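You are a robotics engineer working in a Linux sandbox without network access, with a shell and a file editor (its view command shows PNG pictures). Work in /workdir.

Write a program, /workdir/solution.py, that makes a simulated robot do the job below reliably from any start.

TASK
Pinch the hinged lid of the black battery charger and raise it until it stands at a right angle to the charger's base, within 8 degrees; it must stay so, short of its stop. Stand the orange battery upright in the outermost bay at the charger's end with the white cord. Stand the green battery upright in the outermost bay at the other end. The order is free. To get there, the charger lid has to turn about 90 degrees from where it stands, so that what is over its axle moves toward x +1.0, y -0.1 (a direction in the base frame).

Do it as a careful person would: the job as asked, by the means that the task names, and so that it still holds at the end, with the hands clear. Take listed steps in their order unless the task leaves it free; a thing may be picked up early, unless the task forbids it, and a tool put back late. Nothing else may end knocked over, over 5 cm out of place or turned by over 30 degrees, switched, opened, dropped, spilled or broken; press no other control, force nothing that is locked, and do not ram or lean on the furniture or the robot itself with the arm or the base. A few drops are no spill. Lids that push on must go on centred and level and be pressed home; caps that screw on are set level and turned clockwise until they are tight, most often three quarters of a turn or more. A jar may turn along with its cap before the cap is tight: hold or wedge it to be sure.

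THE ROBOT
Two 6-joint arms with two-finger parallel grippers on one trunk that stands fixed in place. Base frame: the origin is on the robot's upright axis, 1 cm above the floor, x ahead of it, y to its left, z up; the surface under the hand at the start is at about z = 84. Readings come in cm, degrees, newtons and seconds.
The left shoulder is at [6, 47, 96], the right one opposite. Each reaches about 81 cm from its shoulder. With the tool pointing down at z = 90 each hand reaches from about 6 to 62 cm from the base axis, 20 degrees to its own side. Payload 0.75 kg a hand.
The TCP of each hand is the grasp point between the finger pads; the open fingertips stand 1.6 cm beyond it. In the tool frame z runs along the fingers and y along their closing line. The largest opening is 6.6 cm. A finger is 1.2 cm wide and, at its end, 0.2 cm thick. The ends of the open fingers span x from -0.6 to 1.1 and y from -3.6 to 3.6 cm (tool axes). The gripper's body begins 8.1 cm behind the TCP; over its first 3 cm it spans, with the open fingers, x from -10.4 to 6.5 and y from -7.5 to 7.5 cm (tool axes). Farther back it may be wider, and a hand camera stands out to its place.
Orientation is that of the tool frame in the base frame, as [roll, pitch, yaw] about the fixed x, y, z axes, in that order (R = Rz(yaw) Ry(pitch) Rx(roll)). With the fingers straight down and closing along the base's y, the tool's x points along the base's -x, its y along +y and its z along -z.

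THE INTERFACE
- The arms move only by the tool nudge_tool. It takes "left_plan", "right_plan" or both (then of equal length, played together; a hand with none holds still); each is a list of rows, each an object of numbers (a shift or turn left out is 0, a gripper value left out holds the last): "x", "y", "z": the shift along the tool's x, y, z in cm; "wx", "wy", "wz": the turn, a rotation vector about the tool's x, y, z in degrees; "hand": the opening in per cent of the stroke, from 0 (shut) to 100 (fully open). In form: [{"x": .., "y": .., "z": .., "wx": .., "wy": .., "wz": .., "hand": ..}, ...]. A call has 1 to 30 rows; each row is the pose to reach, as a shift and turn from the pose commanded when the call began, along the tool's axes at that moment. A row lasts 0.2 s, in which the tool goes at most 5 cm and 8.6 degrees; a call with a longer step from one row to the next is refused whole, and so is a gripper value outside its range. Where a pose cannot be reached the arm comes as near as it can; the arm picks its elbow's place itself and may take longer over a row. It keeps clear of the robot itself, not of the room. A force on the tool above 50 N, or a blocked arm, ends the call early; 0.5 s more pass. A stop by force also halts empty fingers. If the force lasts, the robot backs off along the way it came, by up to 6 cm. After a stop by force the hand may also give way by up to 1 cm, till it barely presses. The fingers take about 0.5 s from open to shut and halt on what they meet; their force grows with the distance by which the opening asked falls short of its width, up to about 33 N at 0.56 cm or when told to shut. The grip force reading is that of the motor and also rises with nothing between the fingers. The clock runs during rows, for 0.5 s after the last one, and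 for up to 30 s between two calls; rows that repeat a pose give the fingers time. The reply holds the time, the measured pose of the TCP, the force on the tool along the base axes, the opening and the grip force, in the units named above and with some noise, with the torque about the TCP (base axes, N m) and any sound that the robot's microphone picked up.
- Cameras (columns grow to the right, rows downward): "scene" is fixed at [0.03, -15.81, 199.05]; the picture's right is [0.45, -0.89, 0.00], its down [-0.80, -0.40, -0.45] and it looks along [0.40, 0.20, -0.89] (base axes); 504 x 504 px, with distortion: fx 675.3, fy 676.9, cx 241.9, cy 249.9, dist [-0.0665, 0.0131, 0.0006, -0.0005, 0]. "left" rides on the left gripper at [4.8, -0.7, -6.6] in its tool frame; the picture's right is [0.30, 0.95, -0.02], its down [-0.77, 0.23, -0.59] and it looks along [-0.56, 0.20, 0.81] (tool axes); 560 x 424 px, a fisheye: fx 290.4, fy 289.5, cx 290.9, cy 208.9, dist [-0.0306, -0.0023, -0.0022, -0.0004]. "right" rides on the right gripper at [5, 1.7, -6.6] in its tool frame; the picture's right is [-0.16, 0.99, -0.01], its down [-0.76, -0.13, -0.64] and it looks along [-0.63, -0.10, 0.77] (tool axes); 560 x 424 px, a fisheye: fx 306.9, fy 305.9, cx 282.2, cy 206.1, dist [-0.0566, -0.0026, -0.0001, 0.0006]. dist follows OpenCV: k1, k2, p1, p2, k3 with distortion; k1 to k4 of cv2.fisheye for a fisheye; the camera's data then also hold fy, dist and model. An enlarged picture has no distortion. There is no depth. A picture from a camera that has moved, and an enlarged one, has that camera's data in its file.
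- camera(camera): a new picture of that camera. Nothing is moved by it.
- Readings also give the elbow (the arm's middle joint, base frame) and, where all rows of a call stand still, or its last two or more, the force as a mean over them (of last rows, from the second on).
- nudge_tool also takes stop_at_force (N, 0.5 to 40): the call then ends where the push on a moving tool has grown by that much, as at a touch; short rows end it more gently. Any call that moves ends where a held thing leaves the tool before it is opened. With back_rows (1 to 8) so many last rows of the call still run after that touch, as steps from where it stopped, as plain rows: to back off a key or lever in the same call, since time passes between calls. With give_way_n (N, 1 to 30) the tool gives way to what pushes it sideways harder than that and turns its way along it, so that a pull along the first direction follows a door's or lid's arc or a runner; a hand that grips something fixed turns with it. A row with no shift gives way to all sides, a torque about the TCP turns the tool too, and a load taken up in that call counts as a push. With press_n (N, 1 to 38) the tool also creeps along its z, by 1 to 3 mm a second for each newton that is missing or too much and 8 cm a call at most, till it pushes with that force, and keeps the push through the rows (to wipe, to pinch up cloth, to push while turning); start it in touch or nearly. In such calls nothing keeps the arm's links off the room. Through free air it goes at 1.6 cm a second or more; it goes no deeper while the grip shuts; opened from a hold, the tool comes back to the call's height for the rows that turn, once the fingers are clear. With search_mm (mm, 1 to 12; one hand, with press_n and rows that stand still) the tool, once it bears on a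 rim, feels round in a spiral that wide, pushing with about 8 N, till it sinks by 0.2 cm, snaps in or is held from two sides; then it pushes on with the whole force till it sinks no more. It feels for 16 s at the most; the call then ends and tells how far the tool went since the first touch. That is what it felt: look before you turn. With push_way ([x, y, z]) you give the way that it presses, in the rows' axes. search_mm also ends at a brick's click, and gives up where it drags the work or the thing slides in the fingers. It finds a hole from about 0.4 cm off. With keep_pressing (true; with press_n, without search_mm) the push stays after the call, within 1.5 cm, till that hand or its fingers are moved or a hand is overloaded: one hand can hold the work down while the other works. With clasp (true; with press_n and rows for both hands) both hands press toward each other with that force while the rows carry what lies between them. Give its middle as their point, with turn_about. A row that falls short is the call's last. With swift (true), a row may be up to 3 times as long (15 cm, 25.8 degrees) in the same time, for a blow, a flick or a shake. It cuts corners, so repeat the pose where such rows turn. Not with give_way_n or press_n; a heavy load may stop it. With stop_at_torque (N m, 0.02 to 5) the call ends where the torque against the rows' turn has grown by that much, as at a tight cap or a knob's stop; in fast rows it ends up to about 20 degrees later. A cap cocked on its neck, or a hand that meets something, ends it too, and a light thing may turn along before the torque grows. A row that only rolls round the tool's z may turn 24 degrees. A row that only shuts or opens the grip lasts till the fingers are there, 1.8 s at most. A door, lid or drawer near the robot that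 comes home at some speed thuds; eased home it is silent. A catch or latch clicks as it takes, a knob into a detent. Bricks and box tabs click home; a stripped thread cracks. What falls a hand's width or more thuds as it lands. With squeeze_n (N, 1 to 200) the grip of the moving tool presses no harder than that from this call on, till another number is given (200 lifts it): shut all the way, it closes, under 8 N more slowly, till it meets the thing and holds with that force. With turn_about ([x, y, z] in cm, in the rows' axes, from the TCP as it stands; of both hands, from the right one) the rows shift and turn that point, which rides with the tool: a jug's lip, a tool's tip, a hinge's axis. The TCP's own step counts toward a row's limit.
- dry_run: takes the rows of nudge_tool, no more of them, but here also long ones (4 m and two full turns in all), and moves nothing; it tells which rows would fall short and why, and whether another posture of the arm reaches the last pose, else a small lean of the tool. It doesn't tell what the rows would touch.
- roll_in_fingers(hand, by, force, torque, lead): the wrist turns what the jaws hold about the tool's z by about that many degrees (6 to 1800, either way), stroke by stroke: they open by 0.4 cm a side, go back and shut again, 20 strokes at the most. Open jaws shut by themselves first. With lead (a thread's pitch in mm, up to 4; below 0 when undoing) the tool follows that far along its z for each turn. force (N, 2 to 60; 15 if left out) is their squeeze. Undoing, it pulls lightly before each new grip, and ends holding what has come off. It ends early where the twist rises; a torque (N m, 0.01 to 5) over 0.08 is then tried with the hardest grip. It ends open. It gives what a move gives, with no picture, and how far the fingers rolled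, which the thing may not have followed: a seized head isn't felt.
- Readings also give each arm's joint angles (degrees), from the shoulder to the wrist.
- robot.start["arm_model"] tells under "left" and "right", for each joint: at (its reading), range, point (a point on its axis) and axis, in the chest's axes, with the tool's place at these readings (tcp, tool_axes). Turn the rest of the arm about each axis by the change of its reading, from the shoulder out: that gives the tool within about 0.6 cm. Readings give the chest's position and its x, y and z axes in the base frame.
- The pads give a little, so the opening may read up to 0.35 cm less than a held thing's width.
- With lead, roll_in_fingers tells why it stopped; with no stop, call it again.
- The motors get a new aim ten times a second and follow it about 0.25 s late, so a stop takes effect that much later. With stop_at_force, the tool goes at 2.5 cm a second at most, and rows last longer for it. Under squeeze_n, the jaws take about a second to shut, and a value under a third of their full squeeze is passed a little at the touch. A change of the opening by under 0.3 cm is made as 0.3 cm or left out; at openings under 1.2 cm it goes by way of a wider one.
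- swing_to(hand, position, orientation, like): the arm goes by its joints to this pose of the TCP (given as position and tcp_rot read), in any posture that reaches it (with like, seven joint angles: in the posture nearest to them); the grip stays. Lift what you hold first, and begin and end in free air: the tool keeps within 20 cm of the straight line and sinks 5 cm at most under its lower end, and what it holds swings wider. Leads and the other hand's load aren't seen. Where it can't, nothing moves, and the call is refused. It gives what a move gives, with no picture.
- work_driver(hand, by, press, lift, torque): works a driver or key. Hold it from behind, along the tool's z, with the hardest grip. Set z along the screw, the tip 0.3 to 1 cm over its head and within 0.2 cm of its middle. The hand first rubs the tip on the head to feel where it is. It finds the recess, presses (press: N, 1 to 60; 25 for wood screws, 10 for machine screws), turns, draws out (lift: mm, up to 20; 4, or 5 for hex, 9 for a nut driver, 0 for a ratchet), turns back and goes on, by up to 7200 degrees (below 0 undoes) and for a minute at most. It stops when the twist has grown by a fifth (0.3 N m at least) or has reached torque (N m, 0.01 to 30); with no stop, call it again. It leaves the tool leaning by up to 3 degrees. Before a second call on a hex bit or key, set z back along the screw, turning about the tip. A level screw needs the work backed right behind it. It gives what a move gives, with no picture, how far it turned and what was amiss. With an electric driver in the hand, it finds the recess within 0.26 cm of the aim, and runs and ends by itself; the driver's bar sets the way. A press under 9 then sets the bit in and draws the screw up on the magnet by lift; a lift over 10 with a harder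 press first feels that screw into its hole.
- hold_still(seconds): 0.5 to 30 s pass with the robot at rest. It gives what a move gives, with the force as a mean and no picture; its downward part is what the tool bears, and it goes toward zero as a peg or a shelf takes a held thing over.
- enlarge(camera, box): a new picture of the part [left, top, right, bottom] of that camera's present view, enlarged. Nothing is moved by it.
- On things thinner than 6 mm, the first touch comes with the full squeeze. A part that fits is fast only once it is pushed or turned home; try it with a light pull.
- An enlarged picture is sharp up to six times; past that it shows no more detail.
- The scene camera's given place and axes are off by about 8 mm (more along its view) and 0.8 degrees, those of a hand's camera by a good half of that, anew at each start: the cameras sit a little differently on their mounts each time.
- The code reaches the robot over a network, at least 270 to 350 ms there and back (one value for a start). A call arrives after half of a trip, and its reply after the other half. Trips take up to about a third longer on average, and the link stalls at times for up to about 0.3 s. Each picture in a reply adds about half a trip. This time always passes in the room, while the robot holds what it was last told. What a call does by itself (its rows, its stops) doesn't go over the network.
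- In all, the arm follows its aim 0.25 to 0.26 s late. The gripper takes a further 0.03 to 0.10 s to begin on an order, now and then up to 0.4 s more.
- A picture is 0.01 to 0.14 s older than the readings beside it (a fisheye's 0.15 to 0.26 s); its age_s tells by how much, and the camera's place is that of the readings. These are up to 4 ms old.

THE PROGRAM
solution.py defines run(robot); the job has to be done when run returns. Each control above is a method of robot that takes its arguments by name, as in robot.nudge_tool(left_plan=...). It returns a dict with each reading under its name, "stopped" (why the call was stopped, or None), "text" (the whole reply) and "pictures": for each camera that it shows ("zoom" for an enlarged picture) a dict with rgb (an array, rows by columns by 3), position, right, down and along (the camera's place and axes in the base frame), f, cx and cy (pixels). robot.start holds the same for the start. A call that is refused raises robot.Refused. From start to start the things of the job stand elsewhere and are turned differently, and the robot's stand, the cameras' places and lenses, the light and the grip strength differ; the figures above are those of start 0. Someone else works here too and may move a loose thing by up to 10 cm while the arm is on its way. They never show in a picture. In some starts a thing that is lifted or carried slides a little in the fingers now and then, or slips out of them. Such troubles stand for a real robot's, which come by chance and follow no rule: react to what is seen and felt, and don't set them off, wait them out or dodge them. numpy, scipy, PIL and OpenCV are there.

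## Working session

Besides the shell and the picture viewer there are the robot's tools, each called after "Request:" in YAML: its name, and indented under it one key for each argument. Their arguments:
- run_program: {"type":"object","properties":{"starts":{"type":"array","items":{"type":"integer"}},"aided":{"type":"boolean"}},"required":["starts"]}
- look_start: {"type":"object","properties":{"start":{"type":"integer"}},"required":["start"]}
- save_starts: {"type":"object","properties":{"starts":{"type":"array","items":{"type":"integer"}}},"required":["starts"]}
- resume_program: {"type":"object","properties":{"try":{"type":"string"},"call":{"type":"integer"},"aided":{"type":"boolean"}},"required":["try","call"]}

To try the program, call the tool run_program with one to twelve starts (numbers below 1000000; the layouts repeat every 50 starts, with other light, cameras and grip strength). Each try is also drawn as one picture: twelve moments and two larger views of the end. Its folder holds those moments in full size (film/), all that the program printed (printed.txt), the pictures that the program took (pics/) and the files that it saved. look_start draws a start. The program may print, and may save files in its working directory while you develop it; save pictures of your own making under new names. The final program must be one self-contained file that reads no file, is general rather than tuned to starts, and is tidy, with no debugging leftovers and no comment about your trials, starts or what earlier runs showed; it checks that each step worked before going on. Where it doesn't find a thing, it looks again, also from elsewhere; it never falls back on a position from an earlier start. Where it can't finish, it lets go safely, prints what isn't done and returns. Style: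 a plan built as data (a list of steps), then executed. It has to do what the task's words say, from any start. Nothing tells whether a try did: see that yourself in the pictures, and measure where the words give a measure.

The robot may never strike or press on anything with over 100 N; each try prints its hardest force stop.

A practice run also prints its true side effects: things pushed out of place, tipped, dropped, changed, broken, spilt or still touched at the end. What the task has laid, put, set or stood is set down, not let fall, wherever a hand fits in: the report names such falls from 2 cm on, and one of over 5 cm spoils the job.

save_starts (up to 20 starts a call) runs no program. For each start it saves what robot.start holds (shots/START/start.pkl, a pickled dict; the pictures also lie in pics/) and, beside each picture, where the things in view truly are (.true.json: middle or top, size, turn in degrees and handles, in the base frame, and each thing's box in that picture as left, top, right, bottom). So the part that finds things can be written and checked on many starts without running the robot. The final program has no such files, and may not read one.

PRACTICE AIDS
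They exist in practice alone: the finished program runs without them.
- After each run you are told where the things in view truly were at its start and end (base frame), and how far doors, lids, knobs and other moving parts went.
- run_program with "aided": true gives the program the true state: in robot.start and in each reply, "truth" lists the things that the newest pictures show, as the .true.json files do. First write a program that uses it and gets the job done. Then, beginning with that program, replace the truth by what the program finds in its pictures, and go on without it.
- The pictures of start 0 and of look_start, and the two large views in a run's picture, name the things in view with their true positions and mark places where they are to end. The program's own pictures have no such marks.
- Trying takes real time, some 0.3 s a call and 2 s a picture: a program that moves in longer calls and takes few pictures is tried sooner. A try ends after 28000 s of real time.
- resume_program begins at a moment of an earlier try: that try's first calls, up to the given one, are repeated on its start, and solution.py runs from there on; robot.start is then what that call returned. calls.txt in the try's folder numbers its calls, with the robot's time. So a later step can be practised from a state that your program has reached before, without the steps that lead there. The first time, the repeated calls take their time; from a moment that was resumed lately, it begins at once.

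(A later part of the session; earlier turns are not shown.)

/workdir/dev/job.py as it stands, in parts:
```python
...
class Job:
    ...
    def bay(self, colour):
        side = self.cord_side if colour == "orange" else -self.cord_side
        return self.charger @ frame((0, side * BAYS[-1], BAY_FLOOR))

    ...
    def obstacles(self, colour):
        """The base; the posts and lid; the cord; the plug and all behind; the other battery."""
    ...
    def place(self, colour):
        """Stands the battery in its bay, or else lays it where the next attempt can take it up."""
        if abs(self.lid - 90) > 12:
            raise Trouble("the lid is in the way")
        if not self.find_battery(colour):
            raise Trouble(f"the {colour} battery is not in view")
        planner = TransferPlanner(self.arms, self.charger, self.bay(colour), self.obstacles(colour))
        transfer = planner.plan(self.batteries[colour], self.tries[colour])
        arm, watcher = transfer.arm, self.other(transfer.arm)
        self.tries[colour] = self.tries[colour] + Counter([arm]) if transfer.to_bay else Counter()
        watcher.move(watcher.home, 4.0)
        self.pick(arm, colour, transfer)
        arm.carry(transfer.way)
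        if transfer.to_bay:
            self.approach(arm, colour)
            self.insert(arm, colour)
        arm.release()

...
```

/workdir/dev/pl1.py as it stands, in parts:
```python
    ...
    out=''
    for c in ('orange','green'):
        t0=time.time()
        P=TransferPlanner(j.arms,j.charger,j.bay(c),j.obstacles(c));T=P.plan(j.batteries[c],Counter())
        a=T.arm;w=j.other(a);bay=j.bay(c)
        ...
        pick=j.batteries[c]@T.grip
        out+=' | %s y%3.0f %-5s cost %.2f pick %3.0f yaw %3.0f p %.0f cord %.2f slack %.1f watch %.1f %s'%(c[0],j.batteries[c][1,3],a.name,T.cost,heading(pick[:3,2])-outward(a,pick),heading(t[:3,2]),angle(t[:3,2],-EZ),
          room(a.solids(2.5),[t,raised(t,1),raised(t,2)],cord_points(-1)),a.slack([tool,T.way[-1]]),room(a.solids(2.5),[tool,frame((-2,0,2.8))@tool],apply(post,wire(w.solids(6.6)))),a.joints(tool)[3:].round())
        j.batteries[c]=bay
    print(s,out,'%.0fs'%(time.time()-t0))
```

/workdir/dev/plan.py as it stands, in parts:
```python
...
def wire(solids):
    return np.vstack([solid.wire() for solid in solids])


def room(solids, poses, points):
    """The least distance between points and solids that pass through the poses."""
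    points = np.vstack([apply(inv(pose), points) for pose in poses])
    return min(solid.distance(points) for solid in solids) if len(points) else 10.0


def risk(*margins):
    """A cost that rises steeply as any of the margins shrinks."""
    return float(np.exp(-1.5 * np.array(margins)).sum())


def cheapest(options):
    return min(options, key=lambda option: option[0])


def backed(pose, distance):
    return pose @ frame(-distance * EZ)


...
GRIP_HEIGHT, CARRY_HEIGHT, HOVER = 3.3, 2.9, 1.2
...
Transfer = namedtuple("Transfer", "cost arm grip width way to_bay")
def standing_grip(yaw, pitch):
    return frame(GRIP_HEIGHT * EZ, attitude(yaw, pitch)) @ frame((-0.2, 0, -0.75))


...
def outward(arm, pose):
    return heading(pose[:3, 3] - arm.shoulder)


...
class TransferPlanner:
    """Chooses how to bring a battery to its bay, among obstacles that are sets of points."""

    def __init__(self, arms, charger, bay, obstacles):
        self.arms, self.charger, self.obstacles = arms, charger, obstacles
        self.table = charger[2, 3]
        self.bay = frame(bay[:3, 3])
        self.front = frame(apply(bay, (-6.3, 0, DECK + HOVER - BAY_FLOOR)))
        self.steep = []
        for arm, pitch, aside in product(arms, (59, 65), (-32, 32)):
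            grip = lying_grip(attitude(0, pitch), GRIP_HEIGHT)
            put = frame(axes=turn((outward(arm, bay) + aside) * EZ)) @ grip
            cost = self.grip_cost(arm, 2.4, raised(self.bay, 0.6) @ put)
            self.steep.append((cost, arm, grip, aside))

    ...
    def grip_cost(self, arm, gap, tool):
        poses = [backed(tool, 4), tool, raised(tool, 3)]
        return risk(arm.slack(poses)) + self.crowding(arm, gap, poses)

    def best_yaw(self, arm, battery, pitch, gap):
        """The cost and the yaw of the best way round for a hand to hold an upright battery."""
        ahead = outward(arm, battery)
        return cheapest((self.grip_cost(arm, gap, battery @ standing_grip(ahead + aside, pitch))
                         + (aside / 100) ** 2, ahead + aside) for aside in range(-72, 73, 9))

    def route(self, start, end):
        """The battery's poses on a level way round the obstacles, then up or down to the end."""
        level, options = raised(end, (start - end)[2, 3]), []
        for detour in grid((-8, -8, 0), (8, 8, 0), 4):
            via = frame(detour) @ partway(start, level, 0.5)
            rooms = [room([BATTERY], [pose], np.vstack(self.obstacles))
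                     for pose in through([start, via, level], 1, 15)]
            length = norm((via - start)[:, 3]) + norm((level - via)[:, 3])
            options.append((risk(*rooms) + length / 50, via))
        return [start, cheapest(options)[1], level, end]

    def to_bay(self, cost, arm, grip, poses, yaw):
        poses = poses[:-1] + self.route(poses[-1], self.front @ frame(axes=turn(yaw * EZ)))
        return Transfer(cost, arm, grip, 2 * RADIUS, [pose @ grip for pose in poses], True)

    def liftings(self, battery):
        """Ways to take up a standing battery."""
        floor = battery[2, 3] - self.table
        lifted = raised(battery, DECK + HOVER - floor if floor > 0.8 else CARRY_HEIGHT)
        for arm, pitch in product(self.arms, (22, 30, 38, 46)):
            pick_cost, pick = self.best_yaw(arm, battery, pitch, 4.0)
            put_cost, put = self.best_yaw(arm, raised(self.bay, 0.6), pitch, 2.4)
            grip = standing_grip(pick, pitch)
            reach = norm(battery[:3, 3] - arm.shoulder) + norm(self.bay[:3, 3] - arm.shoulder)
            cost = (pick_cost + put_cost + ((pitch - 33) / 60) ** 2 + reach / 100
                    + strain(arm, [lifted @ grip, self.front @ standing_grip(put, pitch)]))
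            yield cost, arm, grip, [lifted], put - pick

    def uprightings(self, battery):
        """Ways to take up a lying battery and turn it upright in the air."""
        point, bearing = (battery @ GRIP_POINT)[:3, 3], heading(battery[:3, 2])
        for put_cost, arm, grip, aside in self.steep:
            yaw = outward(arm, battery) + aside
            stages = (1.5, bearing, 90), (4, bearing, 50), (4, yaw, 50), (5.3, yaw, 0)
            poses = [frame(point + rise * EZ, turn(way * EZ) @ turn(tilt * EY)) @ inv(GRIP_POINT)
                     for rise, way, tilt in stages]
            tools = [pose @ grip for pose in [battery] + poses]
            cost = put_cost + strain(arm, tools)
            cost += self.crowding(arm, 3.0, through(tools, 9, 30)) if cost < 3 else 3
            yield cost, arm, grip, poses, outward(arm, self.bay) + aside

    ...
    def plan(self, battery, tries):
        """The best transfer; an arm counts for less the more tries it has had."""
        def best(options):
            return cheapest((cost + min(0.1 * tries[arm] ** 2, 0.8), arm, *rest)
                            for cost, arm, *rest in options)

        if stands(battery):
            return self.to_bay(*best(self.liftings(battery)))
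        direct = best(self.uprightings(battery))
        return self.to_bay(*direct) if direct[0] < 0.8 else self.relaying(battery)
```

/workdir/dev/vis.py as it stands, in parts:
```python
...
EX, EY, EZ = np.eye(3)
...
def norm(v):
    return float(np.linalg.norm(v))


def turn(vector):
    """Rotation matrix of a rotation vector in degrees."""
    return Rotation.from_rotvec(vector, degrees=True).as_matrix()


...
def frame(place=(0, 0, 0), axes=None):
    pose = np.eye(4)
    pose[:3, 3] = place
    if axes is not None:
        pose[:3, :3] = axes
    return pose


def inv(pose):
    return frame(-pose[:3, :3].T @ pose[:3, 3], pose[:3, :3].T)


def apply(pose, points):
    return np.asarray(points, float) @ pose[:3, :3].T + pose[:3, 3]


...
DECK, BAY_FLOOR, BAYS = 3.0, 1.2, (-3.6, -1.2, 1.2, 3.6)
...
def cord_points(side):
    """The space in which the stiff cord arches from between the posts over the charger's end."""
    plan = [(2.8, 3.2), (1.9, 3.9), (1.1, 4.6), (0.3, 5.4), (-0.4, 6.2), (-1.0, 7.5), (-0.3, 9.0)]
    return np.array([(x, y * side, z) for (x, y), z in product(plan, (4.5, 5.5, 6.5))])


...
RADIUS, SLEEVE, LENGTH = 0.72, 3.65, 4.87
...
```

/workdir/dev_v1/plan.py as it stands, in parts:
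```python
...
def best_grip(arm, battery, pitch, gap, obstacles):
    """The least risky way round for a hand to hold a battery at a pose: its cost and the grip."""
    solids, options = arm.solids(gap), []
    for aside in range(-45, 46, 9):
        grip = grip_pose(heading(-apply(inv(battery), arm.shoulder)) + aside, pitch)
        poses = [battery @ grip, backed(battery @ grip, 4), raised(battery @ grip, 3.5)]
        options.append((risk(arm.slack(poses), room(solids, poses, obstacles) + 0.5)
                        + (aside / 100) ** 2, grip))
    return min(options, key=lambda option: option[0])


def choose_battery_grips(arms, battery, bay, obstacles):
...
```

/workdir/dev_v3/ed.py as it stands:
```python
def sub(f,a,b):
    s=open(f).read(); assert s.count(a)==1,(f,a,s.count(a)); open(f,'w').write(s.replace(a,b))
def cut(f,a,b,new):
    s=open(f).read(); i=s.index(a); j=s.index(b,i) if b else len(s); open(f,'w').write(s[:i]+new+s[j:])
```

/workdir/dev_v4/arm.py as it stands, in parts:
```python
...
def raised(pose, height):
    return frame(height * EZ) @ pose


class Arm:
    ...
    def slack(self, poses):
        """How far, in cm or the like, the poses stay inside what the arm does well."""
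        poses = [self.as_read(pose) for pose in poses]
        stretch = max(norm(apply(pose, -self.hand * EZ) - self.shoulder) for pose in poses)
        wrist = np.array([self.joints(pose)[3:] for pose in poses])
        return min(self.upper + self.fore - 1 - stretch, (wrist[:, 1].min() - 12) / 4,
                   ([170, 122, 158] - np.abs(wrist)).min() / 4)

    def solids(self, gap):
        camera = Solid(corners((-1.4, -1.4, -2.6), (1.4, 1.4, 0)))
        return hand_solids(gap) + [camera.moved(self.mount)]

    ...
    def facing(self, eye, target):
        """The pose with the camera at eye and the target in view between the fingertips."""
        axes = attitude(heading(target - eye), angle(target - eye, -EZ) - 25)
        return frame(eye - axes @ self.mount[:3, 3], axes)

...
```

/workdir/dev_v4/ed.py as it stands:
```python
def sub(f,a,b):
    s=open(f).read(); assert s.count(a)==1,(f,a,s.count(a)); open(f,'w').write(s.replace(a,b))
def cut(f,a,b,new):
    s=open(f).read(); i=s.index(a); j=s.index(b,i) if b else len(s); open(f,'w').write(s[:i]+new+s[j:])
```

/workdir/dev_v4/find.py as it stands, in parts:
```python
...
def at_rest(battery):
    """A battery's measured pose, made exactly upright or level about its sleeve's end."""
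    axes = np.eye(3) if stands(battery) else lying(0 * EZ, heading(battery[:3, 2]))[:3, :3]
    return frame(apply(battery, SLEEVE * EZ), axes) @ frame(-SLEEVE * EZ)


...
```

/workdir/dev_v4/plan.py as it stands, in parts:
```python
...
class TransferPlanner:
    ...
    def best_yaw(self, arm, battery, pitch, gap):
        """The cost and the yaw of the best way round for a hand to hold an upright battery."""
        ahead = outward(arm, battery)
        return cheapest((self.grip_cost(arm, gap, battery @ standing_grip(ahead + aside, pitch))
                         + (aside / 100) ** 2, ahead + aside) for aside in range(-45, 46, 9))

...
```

```bash
cd /workdir/dev && cp ../dev_v4/job.py job.py && python3 - <<'EOF'
from ed import *
sub('plan.py','''    def __init__(self, arms, charger, bay, obstacles):
        self.arms, self.charger, self.obstacles = arms, charger, obstacles
''','''    def __init__(self, arms, charger, bay, obstacles, cord):
        self.arms, self.charger, self.obstacles, self.cord = arms, charger, obstacles, cord
''')
cut('plan.py','''        ahead = outward(arm, battery)
''','''    def route(''','''        solids, options = arm.solids(gap), []
        for aside in range(-72, 73, 9):
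            yaw = outward(arm, battery) + aside
            tool = battery @ standing_grip(yaw, pitch)
            brushing = risk(2 * room(solids, [tool, raised(tool, -0.6)], self.cord))
            options.append((self.grip_cost(arm, gap, tool) + brushing + (aside / 100) ** 2, yaw))
        return cheapest(options)

''')
sub('job.py','''        planner = TransferPlanner(self.arms, self.charger, self.bay(colour), self.obstacles(colour))
''','''        planner = TransferPlanner(self.arms, self.charger, self.bay(colour), self.obstacles(colour),
                                  apply(self.charger, cord_points(self.cord_side)))
''')
sub('pl1.py','j.obstacles(c));','j.obstacles(c),apply(j.charger,cord_points(-1)));')
sub('pl1.py',"for c in ('orange','green'):\n        t0","for c in ('orange',):\n        t0")
sub('pl1.py',"        j.batteries[c]=bay\n","""        if a.name=='right':
            for eye in ((-9,20,12),(-5,22,12),(-3,22,12),(-6,24,13)):
                post=bay@w.facing(np.array(eye),3*EZ)
                out+=' [%.1f %.1f]'%(w.slack([post,raised(backed(post,5),5)]),room(a.solids(2.5),[tool,frame((-2,0,2.8))@tool],apply(post,wire(w.solids(6.6)))))
                out+='%.1f'%room(a.solids(6.6),[raised(backed(tool,b),u) for b,u in ((2.5,2),(5,4),(8.5,7))],apply(post,wire(w.solids(6.6))))
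""")
EOF
python3 pl1.py
```

```text
0  | o y-15 right cost 3.11 pick  18 yaw  68 p 38 cord -0.05 slack 5.4 watch 5.9 [ 22.  38. -36.] [7.5 5.9]6.3 [7.1 7.9]6.6 [4.6 7.6]6.9 [8.1 8.8]8.2 1s
1  | o y-14 left  cost 1.93 pick   0 yaw -43 p 46 cord 0.70 slack 1.6 watch 5.8 [ 28.  18. -35.] 1s
2  | o y-12 left  cost 1.70 pick   0 yaw -46 p 38 cord 0.83 slack 4.3 watch 5.0 [ 0. 30. -0.] 1s
3  | o y  6 left  cost 1.47 pick   0 yaw -42 p 30 cord 0.75 slack 5.9 watch 5.3 [  9.  36. -17.] 1s
4  | o y-15 left  cost 1.71 pick  -0 yaw -44 p 38 cord 0.79 slack 4.4 watch 5.5 [ 14.  30. -21.] 1s
5  | o y -7 left  cost 1.66 pick   0 yaw -43 p 30 cord 0.76 slack 3.3 watch 4.4 [-0. 51. -0.] 1s
6  | o y-13 left  cost 1.70 pick   0 yaw -44 p 38 cord 0.80 slack 4.9 watch 5.3 [ 13.  32. -20.] 1s
7  | o y -4 left  cost 1.57 pick   0 yaw -40 p 30 cord 0.73 slack 7.0 watch 5.1 [  8.  40. -16.] 1s
8  | o y-20 right cost 2.54 pick -27 yaw  -1 p 46 cord 0.12 slack 5.6 watch 2.6 [-50.  60.  89.] [5.8 2.6]2.8 [9.1 4.6]4.5 [10.3 4.7]4.8 [9.2 6.6]5.5 1s
9  | o y -8 left  cost 1.62 pick  -0 yaw -41 p 30 cord 0.74 slack 6.6 watch 5.0 [-0. 39.  0.] 1s
10  | o y-21 left  cost 2.21 pick   0 yaw -47 p 46 cord 0.76 slack 1.4 watch 5.5 [ 0. 18. -0.] 1s
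11  | o y-12 left  cost 1.69 pick   0 yaw -43 p 38 cord 0.77 slack 4.0 watch 5.5 [ 0. 29.  0.] 1s
12  | o y-14 left  cost 1.68 pick   0 yaw -41 p 30 cord 0.74 slack 7.4 watch 5.2 [  8.  42. -15.] 1s
13  | o y-16 right cost 2.66 pick -27 yaw  -2 p 46 cord 0.12 slack 2.4 watch 2.9 [-47.  65.  82.] [7.0 2.9]3.1 [9.6 4.7]4.6 [7.2 4.8]5.2 [10.5 6.7]5.8 1s
14  | o y-20 right cost 2.52 pick -27 yaw   1 p 46 cord 0.09 slack 5.5 watch 3.7 [-49.  61.  87.] [5.4 3.7]3.7 [8.7 5.5]4.7 [10.1 5.5]5.7 [9.0 7.5]5.9 1s
15  | o y -2 left  cost 1.70 pick  -0 yaw -45 p 30 cord 0.78 slack 7.6 watch 4.8 [  8.  42. -15.] 1s
16  | o y -5 left  cost 1.60 pick  -0 yaw -41 p 30 cord 0.74 slack 7.1 watch 5.0 [  8.  40. -16.] 1s
17  | o y-17 right cost 2.27 pick  -0 yaw -24 p 30 cord 0.40 slack 3.0 watch 2.0 [-30.  78.  88.] [6.1 2.0]-0.5 [8.0 2.3]1.6 [5.6 2.3]1.9 [9.1 3.4]3.1 1s
18  | o y  4 left  cost 1.49 pick   0 yaw -41 p 30 cord 0.74 slack 6.4 watch 5.2 [  9.  38. -17.] 1s
19  | o y -9 left  cost 1.84 pick  18 yaw -44 p 38 cord 0.80 slack 3.3 watch 5.3 [-0. 25.  0.] 1s
20  | o y-17 left  cost 2.20 pick   0 yaw -38 p 46 cord 0.61 slack 1.4 watch 5.1 [ 29.  18. -36.] 1s
21  | o y-24 right cost 2.42 pick  18 yaw -10 p 38 cord 0.11 slack 3.4 watch 1.1 [-35.  60.  67.] [6.2 1.1]0.7 [6.3 3.3]2.8 [4.2 3.6]2.9 [7.6 4.8]4.6 1s
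22  | o y -8 left  cost 1.62 pick  -0 yaw -46 p 30 cord 0.79 slack 6.7 watch 5.3 [-0. 42.  0.] 1s
23  | o y-17 right cost 2.26 pick   0 yaw -25 p 30 cord 0.43 slack 2.9 watch 2.0 [-30.  78.  88.] [7.0 2.0]-0.5 [5.6 1.9]0.9 [3.3 1.7]1.2 [6.7 3.1]2.3 1s
24  | o y -3 left  cost 1.61 pick   0 yaw -47 p 30 cord 0.80 slack 7.1 watch 5.1 [-0. 41.  0.] 1s
25  | o y -6 left  cost 1.76 pick  18 yaw -43 p 30 cord 0.76 slack 5.0 watch 5.0 [  7.  46. -14.] 1s
26  | o y-14 left  cost 1.70 pick   0 yaw -43 p 30 cord 0.77 slack 4.8 watch 4.8 [  7.  48. -14.] 1s
27  | o y-18 left  cost 1.93 pick   0 yaw -44 p 46 cord 0.72 slack 2.6 watch 5.9 [ 23.  22. -29.] 1s
28  | o y -7 left  cost 1.61 pick   0 yaw -45 p 30 cord 0.78 slack 6.9 watch 4.7 [  8.  44. -15.] 1s
29  | o y-12 left  cost 1.66 pick   0 yaw -39 p 30 cord 0.71 slack 6.7 watch 5.0 [  8.  43. -15.] 1s
30  | o y -3 left  cost 1.57 pick   0 yaw -39 p 30 cord 0.71 slack 6.7 watch 4.9 [  9.  39. -16.] 1s
31  | o y-20 right cost 2.59 pick -27 yaw  -2 p 46 cord 0.12 slack 2.3 watch 2.7 [-44.  58.  73.] [4.8 2.7]2.9 [8.0 4.4]4.6 [9.4 4.6]4.9 [8.1 6.4]5.6 1s
32  | o y-19 right cost 2.92 pick -18 yaw  71 p 38 cord -0.01 slack 5.3 watch 6.4 [ 21.  41. -34.] [6.6 6.4]6.2 [9.9 7.1]7.5 [10.4 6.9]7.7 [10.1 8.4]8.8 1s
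33  | o y -0 left  cost 1.60 pick   0 yaw -41 p 30 cord 0.74 slack 5.4 watch 4.9 [ 0. 45. -0.] 1s
34  | o y -5 left  cost 2.23 pick  36 yaw -47 p 38 cord 0.84 slack 4.0 watch 5.4 [ 0. 29. -0.] 1s
35  | o y-18 right cost 2.72 pick -27 yaw  -2 p 46 cord 0.12 slack 2.3 watch 2.7 [-46.  65.  81.] [7.9 2.7]2.9 [6.9 4.5]4.6 [4.4 4.6]4.9 [7.8 6.5]5.7 1s
36  | o y-21 right cost 2.39 pick -27 yaw -13 p 46 cord 0.12 slack 3.1 watch 0.8 [-48.  71.  91.] [3.5 0.8]0.9 [6.8 3.1]3.1 [8.2 3.5]3.6 [7.0 4.9]4.4 1s
37  | o y-13 left  cost 2.04 pick  18 yaw -35 p 46 cord 0.55 slack 2.6 watch 5.1 [ 49.  22. -64.] 1s
38  | o y -9 left  cost 1.78 pick   9 yaw -44 p 38 cord 0.79 slack 3.5 watch 5.2 [-0. 26.  0.] 1s
39  | o y-21 right cost 2.37 pick -27 yaw -12 p 46 cord 0.13 slack 3.9 watch 1.4 [-48.  62.  85.] [4.0 1.4]1.5 [7.0 3.5]3.5 [8.5 3.8]4.0 [7.1 5.3]4.8 1s
```

```bash
cd /workdir/dev && python3 - <<'EOF'
from ed import *
sub('plan.py','range(-72, 73, 9)','range(-45, 46, 9)')
sub('plan.py','''    def uprightings(self, battery):''','''    def shifting(self, battery):
        """The best way to stand a battery before the charger, where both hands reach it."""
        options = []
        for y in (-7, 0, 7):
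            place = frame(apply(self.charger, (-12, y, 0)))
            onward = cheapest(self.liftings(place))[0]
            for arm in self.arms:
                pick_cost, pick = self.best_yaw(arm, battery, 30, 4.0)
                put_cost, put = self.best_yaw(arm, place, 30, 4.0)
                options.append((0.15 + pick_cost + put_cost + onward, arm, standing_grip(pick, 30),
                                place @ frame(-0.2 * EZ, turn((put - pick) * EZ))))
        cost, arm, grip, place = cheapest(options)
        way = [pose @ grip for pose in self.route(raised(battery, CARRY_HEIGHT), place)]
        return Transfer(cost, arm, grip, 2 * RADIUS, way, False)

    def uprightings(self, battery):''')
sub('plan.py','''            return self.to_bay(*best(self.liftings(battery)))
''','''            return cheapest([self.to_bay(*best(self.liftings(battery))), self.shifting(battery)])
''')
cut('pl1.py',"        if a.name=='right':","    print(s,out","        out+=' %s %s'%(T.to_bay,(inv(j.charger)@T.way[-1]@inv(T.grip))[:3,3]);j.batteries[c]=bay\n")
sub('pl1.py',"('orange',):\n        t0","('orange','green'):\n        t0")
sub('pl1.py',"watch %.1f %s'","watch %.1f%.0s'")
EOF
python3 pl1.py
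```

```text
0  | o y-15 right cost 1.91 pick   0 yaw  60 p 30 cord 1.21 slack 5.4 watch 2.3 False [-12.   -0.   -0.2] | g y 15 left  cost 1.42 pick   0 yaw -27 p 30 cord 4.57 slack 4.9 watch 5.0 True [-6.3  3.6  4.2] 3s
1  | o y-14 right cost 1.71 pick   0 yaw  56 p 30 cord 1.52 slack 5.9 watch 1.9 False [-12.   -0.   -0.2] | g y 15 left  cost 1.33 pick   9 yaw -39 p 30 cord 5.12 slack 6.1 watch 5.4 True [-6.3  3.6  4.2] 3s
2  | o y-12 left  cost 1.70 pick   0 yaw -46 p 38 cord 0.83 slack 4.3 watch 5.0 True [-6.3 -3.6  4.2] | g y 20 left  cost 1.30 pick   0 yaw -14 p 22 cord 3.86 slack 6.8 watch 3.0 True [-6.3  3.6  4.2] 3s
3  | o y  6 left  cost 1.47 pick   0 yaw -42 p 30 cord 0.75 slack 5.9 watch 5.3 True [-6.3 -3.6  4.2] | g y 28 left  cost 1.16 pick  18 yaw -28 p 30 cord 4.61 slack 5.3 watch 5.2 True [-6.3  3.6  4.2] 3s
4  | o y-15 left  cost 1.71 pick  -0 yaw -44 p 38 cord 0.79 slack 4.4 watch 5.5 True [-6.3 -3.6  4.2] | g y 21 left  cost 1.30 pick   0 yaw -39 p 22 cord 5.38 slack 9.0 watch 5.3 True [-6.3  3.6  4.2] 3s
5  | o y -7 left  cost 1.66 pick   0 yaw -43 p 30 cord 0.76 slack 3.3 watch 4.4 True [-6.3 -3.6  4.2] | g y 18 left  cost 1.41 pick   0 yaw -29 p 30 cord 4.68 slack 7.5 watch 4.4 True [-6.3  3.6  4.2] 3s
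6  | o y-13 left  cost 1.69 pick   0 yaw -58 p 30 cord 9.89 slack 2.6 watch 9.7 False [-12.    7.   -0.2] | g y 26 left  cost 1.32 pick  18 yaw -40 p 30 cord 5.24 slack 6.2 watch 4.9 True [-6.3  3.6  4.2] 3s
7  | o y -4 left  cost 1.57 pick   0 yaw -40 p 30 cord 0.73 slack 7.0 watch 5.1 True [-6.3 -3.6  4.2] | g y 12 left  cost 1.26 pick   9 yaw -26 p 30 cord 4.53 slack 6.2 watch 4.7 True [-6.3  3.6  4.2] 3s
8  | o y-20 right cost 1.72 pick  -9 yaw  68 p 30 cord 2.75 slack 2.6 watch -1.0 False [-12.    7.   -0.2] | g y 19 left  cost 1.32 pick   0 yaw -22 p 22 cord 4.16 slack 7.0 watch 3.2 True [-6.3  3.6  4.2] 3s
9  | o y -8 left  cost 1.62 pick  -0 yaw -41 p 30 cord 0.74 slack 6.6 watch 5.0 True [-6.3 -3.6  4.2] | g y 25 left  cost 1.27 pick  -9 yaw -26 p 30 cord 4.53 slack 5.7 watch 5.0 True [-6.3  3.6  4.2] 3s
10  | o y-21 right cost 1.72 pick -18 yaw  67 p 30 cord 2.75 slack 3.0 watch -1.9 False [-12.    7.   -0.2] | g y 10 left  cost 1.56 pick -18 yaw -24 p 30 cord 4.45 slack 7.5 watch 4.4 True [-6.3  3.6  4.2] 3s
11  | o y-12 left  cost 1.67 pick   0 yaw -34 p 30 cord 9.21 slack 2.5 watch 11.6 False [-12.    7.   -0.2] | g y 23 left  cost 1.21 pick  -0 yaw -19 p 22 cord 4.21 slack 8.5 watch 3.3 True [-6.3  3.6  4.2] 3s
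12  | o y-14 left  cost 1.68 pick   0 yaw -41 p 30 cord 0.74 slack 7.4 watch 5.2 True [-6.3 -3.6  4.2] | g y 14 left  cost 1.34 pick   0 yaw -27 p 30 cord 4.57 slack 6.3 watch 5.4 True [-6.3  3.6  4.2] 3s
13  | o y-16 right cost 1.76 pick   0 yaw  63 p 30 cord 1.03 slack 5.5 watch 1.9 False [-12.   -0.   -0.2] | g y 13 left  cost 1.36 pick   0 yaw -28 p 30 cord 4.62 slack 7.0 watch 5.1 True [-6.3  3.6  4.2] 3s
14  | o y-20 right cost 1.64 pick   0 yaw  69 p 30 cord 2.52 slack 2.2 watch -1.2 False [-12.    7.   -0.2] | g y 13 left  cost 1.40 pick -18 yaw -25 p 30 cord 4.54 slack 6.5 watch 4.7 True [-6.3  3.6  4.2] 3s
15  | o y -2 left  cost 1.70 pick  -0 yaw -45 p 30 cord 0.78 slack 7.6 watch 4.8 True [-6.3 -3.6  4.2] | g y 26 left  cost 1.22 pick  18 yaw -40 p 30 cord 5.23 slack 5.8 watch 4.9 True [-6.3  3.6  4.2] 3s
16  | o y -5 left  cost 1.60 pick  -0 yaw -41 p 30 cord 0.74 slack 7.1 watch 5.0 True [-6.3 -3.6  4.2] | g y 12 left  cost 1.26 pick  -0 yaw -27 p 30 cord 4.55 slack 6.3 watch 5.1 True [-6.3  3.6  4.2] 3s
17  | o y-17 right cost 1.94 pick  -0 yaw  63 p 30 cord 3.17 slack 6.3 watch -1.4 False [-12.    7.   -0.2] | g y 15 left  cost 1.41 pick   9 yaw -25 p 30 cord 4.53 slack 3.9 watch 4.7 True [-6.3  3.6  4.2] 3s
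18  | o y  4 left  cost 1.49 pick   0 yaw -41 p 30 cord 0.74 slack 6.4 watch 5.2 True [-6.3 -3.6  4.2] | g y 25 left  cost 1.25 pick   9 yaw -27 p 30 cord 4.59 slack 5.7 watch 5.4 True [-6.3  3.6  4.2] 3s
19  | o y -9 right cost 1.70 pick   0 yaw  68 p 30 cord 0.73 slack 6.2 watch 1.7 False [-12.    0.   -0.2] | g y 14 left  cost 1.26 pick  -0 yaw -21 p 22 cord 4.23 slack 9.1 watch 2.9 True [-6.3  3.6  4.2] 3s
20  | o y-17 right cost 1.66 pick   0 yaw  68 p 30 cord 2.70 slack 1.7 watch -1.9 False [-12.    7.   -0.2] | g y 21 left  cost 1.23 pick  -0 yaw -15 p 22 cord 3.95 slack 8.9 watch 2.9 True [-6.3  3.6  4.2] 3s
21  | o y-24 right cost 2.42 pick  18 yaw -10 p 38 cord 0.11 slack 3.4 watch 1.1 True [-6.3 -3.6  4.2] | g y 15 left  cost 1.57 pick   9 yaw -39 p 38 cord 4.79 slack 3.7 watch 5.3 True [-6.3  3.6  4.2] 3s
22  | o y -8 left  cost 1.62 pick  -0 yaw -46 p 30 cord 0.79 slack 6.7 watch 5.3 True [-6.3 -3.6  4.2] | g y 24 left  cost 1.25 pick   0 yaw -14 p 22 cord 3.87 slack 7.9 watch 3.1 True [-6.3  3.6  4.2] 3s
23  | o y-17 right cost 2.02 pick   0 yaw  62 p 30 cord 3.32 slack 6.4 watch -1.5 False [-12.    7.   -0.2] | g y  9 left  cost 1.51 pick -18 yaw -33 p 38 cord 4.61 slack 4.7 watch 4.8 True [-6.3  3.6  4.2] 3s
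24  | o y -3 left  cost 1.61 pick   0 yaw -47 p 30 cord 0.80 slack 7.1 watch 5.1 True [-6.3 -3.6  4.2] | g y 23 left  cost 1.31 pick   0 yaw -24 p 30 cord 4.43 slack 6.5 watch 4.8 True [-6.3  3.6  4.2] 3s
25  | o y -6 right cost 1.73 pick  -9 yaw  64 p 30 cord 3.12 slack 5.4 watch -1.3 False [-12.    7.   -0.2] | g y 24 left  cost 1.32 pick   0 yaw -21 p 22 cord 4.25 slack 6.8 watch 3.1 True [-6.3  3.6  4.2] 4s
26  | o y-14 left  cost 1.70 pick   0 yaw -43 p 30 cord 0.77 slack 4.8 watch 4.8 True [-6.3 -3.6  4.2] | g y 11 left  cost 1.36 pick   0 yaw -39 p 30 cord 5.14 slack 6.7 watch 4.7 True [-6.3  3.6  4.2] 3s
27  | o y-18 right cost 1.75 pick  -9 yaw  55 p 30 cord 4.42 slack 1.5 watch -1.6 False [-12.    7.   -0.2] | g y 23 left  cost 1.34 pick   9 yaw -40 p 30 cord 5.21 slack 7.1 watch 5.4 True [-6.3  3.6  4.2] 3s
28  | o y -7 left  cost 1.61 pick   0 yaw -45 p 30 cord 0.78 slack 6.9 watch 4.7 True [-6.3 -3.6  4.2] | g y 20 left  cost 1.26 pick  18 yaw -40 p 30 cord 5.24 slack 6.0 watch 4.8 True [-6.3  3.6  4.2] 3s
29  | o y-12 left  cost 1.66 pick   0 yaw -39 p 30 cord 0.71 slack 6.7 watch 5.0 True [-6.3 -3.6  4.2] | g y  8 left  cost 1.36 pick  -0 yaw -25 p 30 cord 4.52 slack 6.6 watch 4.6 True [-6.3  3.6  4.2] 3s
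30  | o y -3 left  cost 1.57 pick   0 yaw -39 p 30 cord 0.71 slack 6.7 watch 4.9 True [-6.3 -3.6  4.2] | g y 30 left  cost 1.19 pick   0 yaw -16 p 22 cord 4.00 slack 9.5 watch 3.2 True [-6.3  3.6  4.2] 4s
31  | o y-20 right cost 1.73 pick   0 yaw  53 p 30 cord 1.69 slack 4.4 watch 2.1 False [-12.   -0.   -0.2] | g y 16 left  cost 1.33 pick   0 yaw -28 p 30 cord 4.60 slack 7.2 watch 5.0 True [-6.3  3.6  4.2] 4s
32  | o y-19 right cost 1.66 pick   0 yaw  64 p 30 cord 0.96 slack 4.3 watch 2.1 False [-12.   -0.   -0.2] | g y 22 left  cost 1.24 pick  -0 yaw -20 p 22 cord 4.24 slack 9.1 watch 3.1 True [-6.3  3.6  4.2] 4s
33  | o y -0 left  cost 1.60 pick   0 yaw -41 p 30 cord 0.74 slack 5.4 watch 4.9 True [-6.3 -3.6  4.2] | g y 16 left  cost 1.33 pick   0 yaw -27 p 30 cord 4.60 slack 6.7 watch 4.6 True [-6.3  3.6  4.2] 4s
34  | o y -5 right cost 1.87 pick  -9 yaw  64 p 30 cord 3.12 slack 0.3 watch -1.5 False [-12.    7.   -0.2] | g y 29 left  cost 1.27 pick   0 yaw -15 p 22 cord 3.91 slack 7.3 watch 3.3 True [-6.3  3.6  4.2] 4s
35  | o y-18 right cost 1.86 pick  -0 yaw  63 p 30 cord 1.02 slack 5.4 watch 1.7 False [-12.   -0.   -0.2] | g y 19 left  cost 1.33 pick   9 yaw -26 p 30 cord 4.55 slack 6.4 watch 4.3 True [-6.3  3.6  4.2] 4s
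36  | o y-21 right cost 1.67 pick -18 yaw  64 p 30 cord 2.97 slack 2.9 watch -1.1 False [-12.    7.   -0.2] | g y 21 left  cost 1.26 pick  18 yaw -39 p 30 cord 5.14 slack 5.3 watch 5.4 True [-6.3  3.6  4.2] 4s
37  | o y-13 right cost 1.63 pick  -0 yaw  62 p 30 cord 3.36 slack 1.6 watch -1.9 False [-12.    7.   -0.2] | g y 16 left  cost 1.32 pick  -9 yaw -39 p 30 cord 5.17 slack 5.2 watch 4.5 True [-6.3  3.6  4.2] 4s
38  | o y -9 right cost 1.65 pick   0 yaw  65 p 30 cord 0.92 slack 4.6 watch 2.1 False [-12.   -0.   -0.2] | g y 15 left  cost 1.53 pick -18 yaw -29 p 30 cord 4.66 slack 5.6 watch 4.9 True [-6.3  3.6  4.2] 4s
39  | o y-21 right cost 1.74 pick  -0 yaw  56 p 30 cord 4.21 slack 2.9 watch -1.6 False [-12.    7.   -0.2] | g y 15 left  cost 1.37 pick   0 yaw -40 p 30 cord 5.25 slack 6.8 watch 5.4 True [-6.3  3.6  4.2] 4s
```

```bash
cd /workdir/dev && python3 - <<'EOF'
from ed import *
sub('plan.py','''            brushing = risk(2 * room(solids, [tool, raised(tool, -0.6)], self.cord))
            options.append((self.grip_cost(arm, gap, tool) + brushing + (aside / 100) ** 2, yaw))
''','''            brushes = room(solids, [tool, raised(tool, -0.6)], self.cord) < 0.65
            options.append((self.grip_cost(arm, gap, tool) + brushes + (aside / 100) ** 2, yaw))
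''')
cut('plan.py','''    def shifting(''','''    def uprightings(''','''    def passing(self, battery):
        """The best way for one hand to stand a battery before the charger, for the other one."""
        options = []
        for y in (-7, 0, 7):
            place = frame(apply(self.charger, (-12, y, 0)))
            onward_cost, taker, *_ = cheapest(self.liftings(place))
            arm = self.arms[taker is self.arms[0]]
            pick_cost, pick = self.best_yaw(arm, battery, 30, 4.0)
            put_cost, put = self.best_yaw(arm, place, 30, 4.0)
            cost = 0.15 + pick_cost + put_cost + onward_cost + norm((place - battery)[:, 3]) / 100
            options.append((cost, arm, standing_grip(pick, 30),
                            place @ frame(-0.2 * EZ, turn((put - pick) * EZ))))
        cost, arm, grip, place = cheapest(options)
        way = [pose @ grip for pose in self.route(self.lifted(battery), place)]
        return Transfer(cost, arm, grip, 2 * RADIUS, way, False)

''')
sub('plan.py','self.shifting(','self.passing(')
sub('plan.py','''    def liftings(self, battery):
        """Ways to take up a standing battery."""
        floor = battery[2, 3] - self.table
        lifted = raised(battery, DECK + HOVER - floor if floor > 0.8 else CARRY_HEIGHT)
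''','''    def lifted(self, battery):
        floor = battery[2, 3] - self.table
        return raised(battery, DECK + HOVER - floor if floor > 0.8 else CARRY_HEIGHT)

    def liftings(self, battery):
        """Ways to take up a standing battery."""
        lifted = self.lifted(battery)
''')
sub('pl1.py',"        out+=' %s %s'","""        if not T.to_bay:
            b=at_rest(raised(T.way[-1]@inv(T.grip),.2));U=P.plan(b,Counter());out+=' slack %.1f then %s %.2f %s'%(a.slack(T.way),U.arm.name,U.cost,U.to_bay)
        out+=' %s %s'""")
sub('pl1.py',"('orange','green'):\n        t0","('orange',):\n        t0")
sub('pl1.py',"print(s,out,","print(s,j.charger[:2,3],out,")
EOF
python3 pl1.py
```

```text
0 [53.2  1. ]  | o y-15 right cost 2.56 pick   0 yaw  41 p 30 cord -0.17 slack 4.1 watch 5.5 True [-6.3 -3.6  4.2] 3s
1 [47.2  4.3]  | o y-14 right cost 1.78 pick   0 yaw  52 p 30 cord 1.96 slack 4.2 watch 6.1 slack 4.2 then left 1.50 True False [-12.   -7.   -0.2] 7s
2 [48.2  3.7]  | o y-12 left  cost 1.65 pick   0 yaw -46 p 30 cord 0.79 slack 5.7 watch 4.5 True [-6.3 -3.6  4.2] 4s
3 [43.   7.9]  | o y  6 left  cost 1.35 pick   0 yaw -42 p 30 cord 0.75 slack 5.9 watch 5.3 True [-6.3 -3.6  4.2] 3s
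4 [45.1  2.4]  | o y-15 left  cost 1.63 pick   0 yaw -44 p 30 cord 0.77 slack 6.4 watch 5.3 True [-6.3 -3.6  4.2] 4s
5 [49.1  1.4]  | o y -7 left  cost 1.55 pick   0 yaw -43 p 30 cord 0.76 slack 3.3 watch 4.4 True [-6.3 -3.6  4.2] 3s
6 [44.1  0.9]  | o y-13 left  cost 1.60 pick   0 yaw -44 p 30 cord 0.78 slack 5.7 watch 5.0 True [-6.3 -3.6  4.2] 3s
7 [45.6  7.6]  | o y -4 left  cost 1.44 pick   0 yaw -40 p 30 cord 0.73 slack 7.0 watch 5.1 True [-6.3 -3.6  4.2] 3s
8 [46.7  2. ]  | o y-20 right cost 1.86 pick  -9 yaw  62 p 30 cord 1.74 slack 3.7 watch 5.3 slack 3.8 then left 1.51 True False [-12.   -7.   -0.2] 7s
9 [46.8  7.3]  | o y -8 left  cost 1.49 pick  -0 yaw -41 p 30 cord 0.74 slack 6.6 watch 5.0 True [-6.3 -3.6  4.2] 4s
10 [46.2  1.8]  | o y-21 right cost 1.86 pick -18 yaw  61 p 30 cord 1.74 slack 3.8 watch 5.2 slack 4.0 then left 1.49 True False [-12.   -7.   -0.2] 7s
11 [46.7  4.6]  | o y-12 left  cost 1.58 pick   0 yaw -43 p 30 cord 0.76 slack 7.2 watch 4.9 True [-6.3 -3.6  4.2] 3s
12 [44.3  3.1]  | o y-14 left  cost 1.55 pick   0 yaw -41 p 30 cord 0.74 slack 7.4 watch 5.2 True [-6.3 -3.6  4.2] 4s
13 [50.1  3.4]  | o y-16 right cost 1.83 pick   0 yaw  60 p 30 cord 1.75 slack 4.6 watch 5.7 slack 4.6 then left 1.52 True False [-12.   -7.   -0.2] 7s
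14 [43.7  4.4]  | o y-20 right cost 1.86 pick   0 yaw  64 p 30 cord 1.71 slack 4.1 watch 5.7 slack 4.0 then left 1.48 True False [-12.   -7.   -0.2] 7s
15 [41.6  2.3]  | o y -2 left  cost 1.60 pick  -0 yaw -45 p 30 cord 0.78 slack 7.6 watch 4.8 True [-6.3 -3.6  4.2] 3s
16 [45.2  7.5]  | o y -5 left  cost 1.47 pick  -0 yaw -41 p 30 cord 0.74 slack 7.1 watch 5.0 True [-6.3 -3.6  4.2] 3s
17 [48.8 -4.2]  | o y-17 right cost 1.96 pick  -0 yaw  56 p 30 cord 1.90 slack 2.7 watch 5.9 slack 2.9 then left 1.69 True False [-12.   -7.   -0.2] 7s
18 [45.3  9.5]  | o y  4 left  cost 1.36 pick   0 yaw -41 p 30 cord 0.74 slack 6.4 watch 5.2 True [-6.3 -3.6  4.2] 3s
19 [45.3  5.1]  | o y -9 right cost 1.74 pick   0 yaw  65 p 30 cord 1.70 slack 4.1 watch 5.6 slack 4.2 then left 1.44 True False [-12.   -7.   -0.2] 6s
20 [45.   4.2]  | o y-17 right cost 1.78 pick   0 yaw  62 p 30 cord 1.73 slack 4.3 watch 5.5 slack 4.4 then left 1.46 True False [-12.   -7.   -0.2] 5s
21 [54.7 -3.2]  | o y-24 right cost 2.38 pick   0 yaw  26 p 30 cord -0.58 slack 4.9 watch 4.6 True [-6.3 -3.6  4.2] 3s
22 [45.   2.3]  | o y -8 left  cost 1.53 pick  -0 yaw -46 p 30 cord 0.79 slack 6.7 watch 5.3 True [-6.3 -3.6  4.2] 3s
23 [50.2 -5.7]  | o y-17 right cost 2.03 pick   0 yaw  54 p 30 cord 1.87 slack 2.9 watch 6.0 slack 3.1 then left 1.77 True False [-12.   -7.   -0.2] 6s
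24 [45.7  5.5]  | o y -3 left  cost 1.48 pick   9 yaw -47 p 38 cord 0.84 slack 3.7 watch 5.5 True [-6.3 -3.6  4.2] 3s
25 [45.1  0.5]  | o y -6 left  cost 1.64 pick  18 yaw -43 p 30 cord 0.76 slack 5.0 watch 5.0 True [-6.3 -3.6  4.2] 3s
26 [43.1 -1. ]  | o y-14 left  cost 1.58 pick   0 yaw -43 p 30 cord 0.77 slack 4.8 watch 4.8 True [-6.3 -3.6  4.2] 3s
27 [49.7  3.2]  | o y-18 right cost 1.88 pick  -9 yaw  46 p 30 cord 2.44 slack 4.5 watch 6.4 slack 4.0 then left 1.57 True False [-12.   -7.   -0.2] 6s
28 [46.3  4.5]  | o y -7 left  cost 1.50 pick   0 yaw -45 p 30 cord 0.78 slack 6.9 watch 4.7 True [-6.3 -3.6  4.2] 3s
29 [46.2  3.5]  | o y-12 left  cost 1.58 pick   0 yaw -48 p 30 cord 0.79 slack 6.9 watch 5.0 True [-6.3 -3.6  4.2] 3s
30 [48.  11.4]  | o y -3 left  cost 1.49 pick   0 yaw -48 p 30 cord 0.79 slack 6.5 watch 5.0 True [-6.3 -3.6  4.2] 3s
31 [49.8  5.9]  | o y-20 right cost 1.86 pick   0 yaw  49 p 30 cord 2.19 slack 5.1 watch 6.5 slack 4.8 then left 1.50 True False [-12.   -7.   -0.2] 6s
32 [47.8  6.6]  | o y-19 right cost 1.80 pick   0 yaw  61 p 30 cord 1.74 slack 5.4 watch 5.5 slack 4.4 then left 1.44 True False [-12.   -7.   -0.2] 6s
33 [48.4  3.4]  | o y -0 left  cost 1.47 pick   0 yaw -41 p 30 cord 0.74 slack 5.4 watch 4.9 True [-6.3 -3.6  4.2] 3s
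34 [48.3  4.4]  | o y -5 right cost 1.90 pick  -9 yaw  57 p 30 cord 1.80 slack 4.2 watch 5.7 slack 4.2 then left 1.50 True False [-12.   -7.   -0.2] 6s
35 [51.7  2.1]  | o y-18 right cost 1.96 pick  -0 yaw  60 p 30 cord 1.75 slack 4.8 watch 5.5 slack 4.8 then left 1.64 True False [-12.   -7.   -0.2] 6s
36 [43.6  4.6]  | o y-21 right cost 1.83 pick -18 yaw  58 p 30 cord 1.76 slack 3.7 watch 6.0 slack 3.7 then left 1.45 True False [-12.   -7.   -0.2] 6s
37 [44.6  5.9]  | o y-13 right cost 1.76 pick  -0 yaw  55 p 30 cord 1.88 slack 4.1 watch 5.7 slack 4.1 then left 1.45 True False [-12.   -7.   -0.2] 6s
38 [47.2  6.8]  | o y -9 right cost 1.72 pick   0 yaw  62 p 30 cord 1.74 slack 4.9 watch 5.9 slack 4.9 then left 1.43 True False [-12.   -7.   -0.2] 6s
39 [48.5  2.2]  | o y-21 right cost 1.91 pick  -0 yaw  48 p 30 cord 2.31 slack 3.8 watch 6.4 slack 3.8 then left 1.57 True False [-12.   -7.   -0.2] 6s
```

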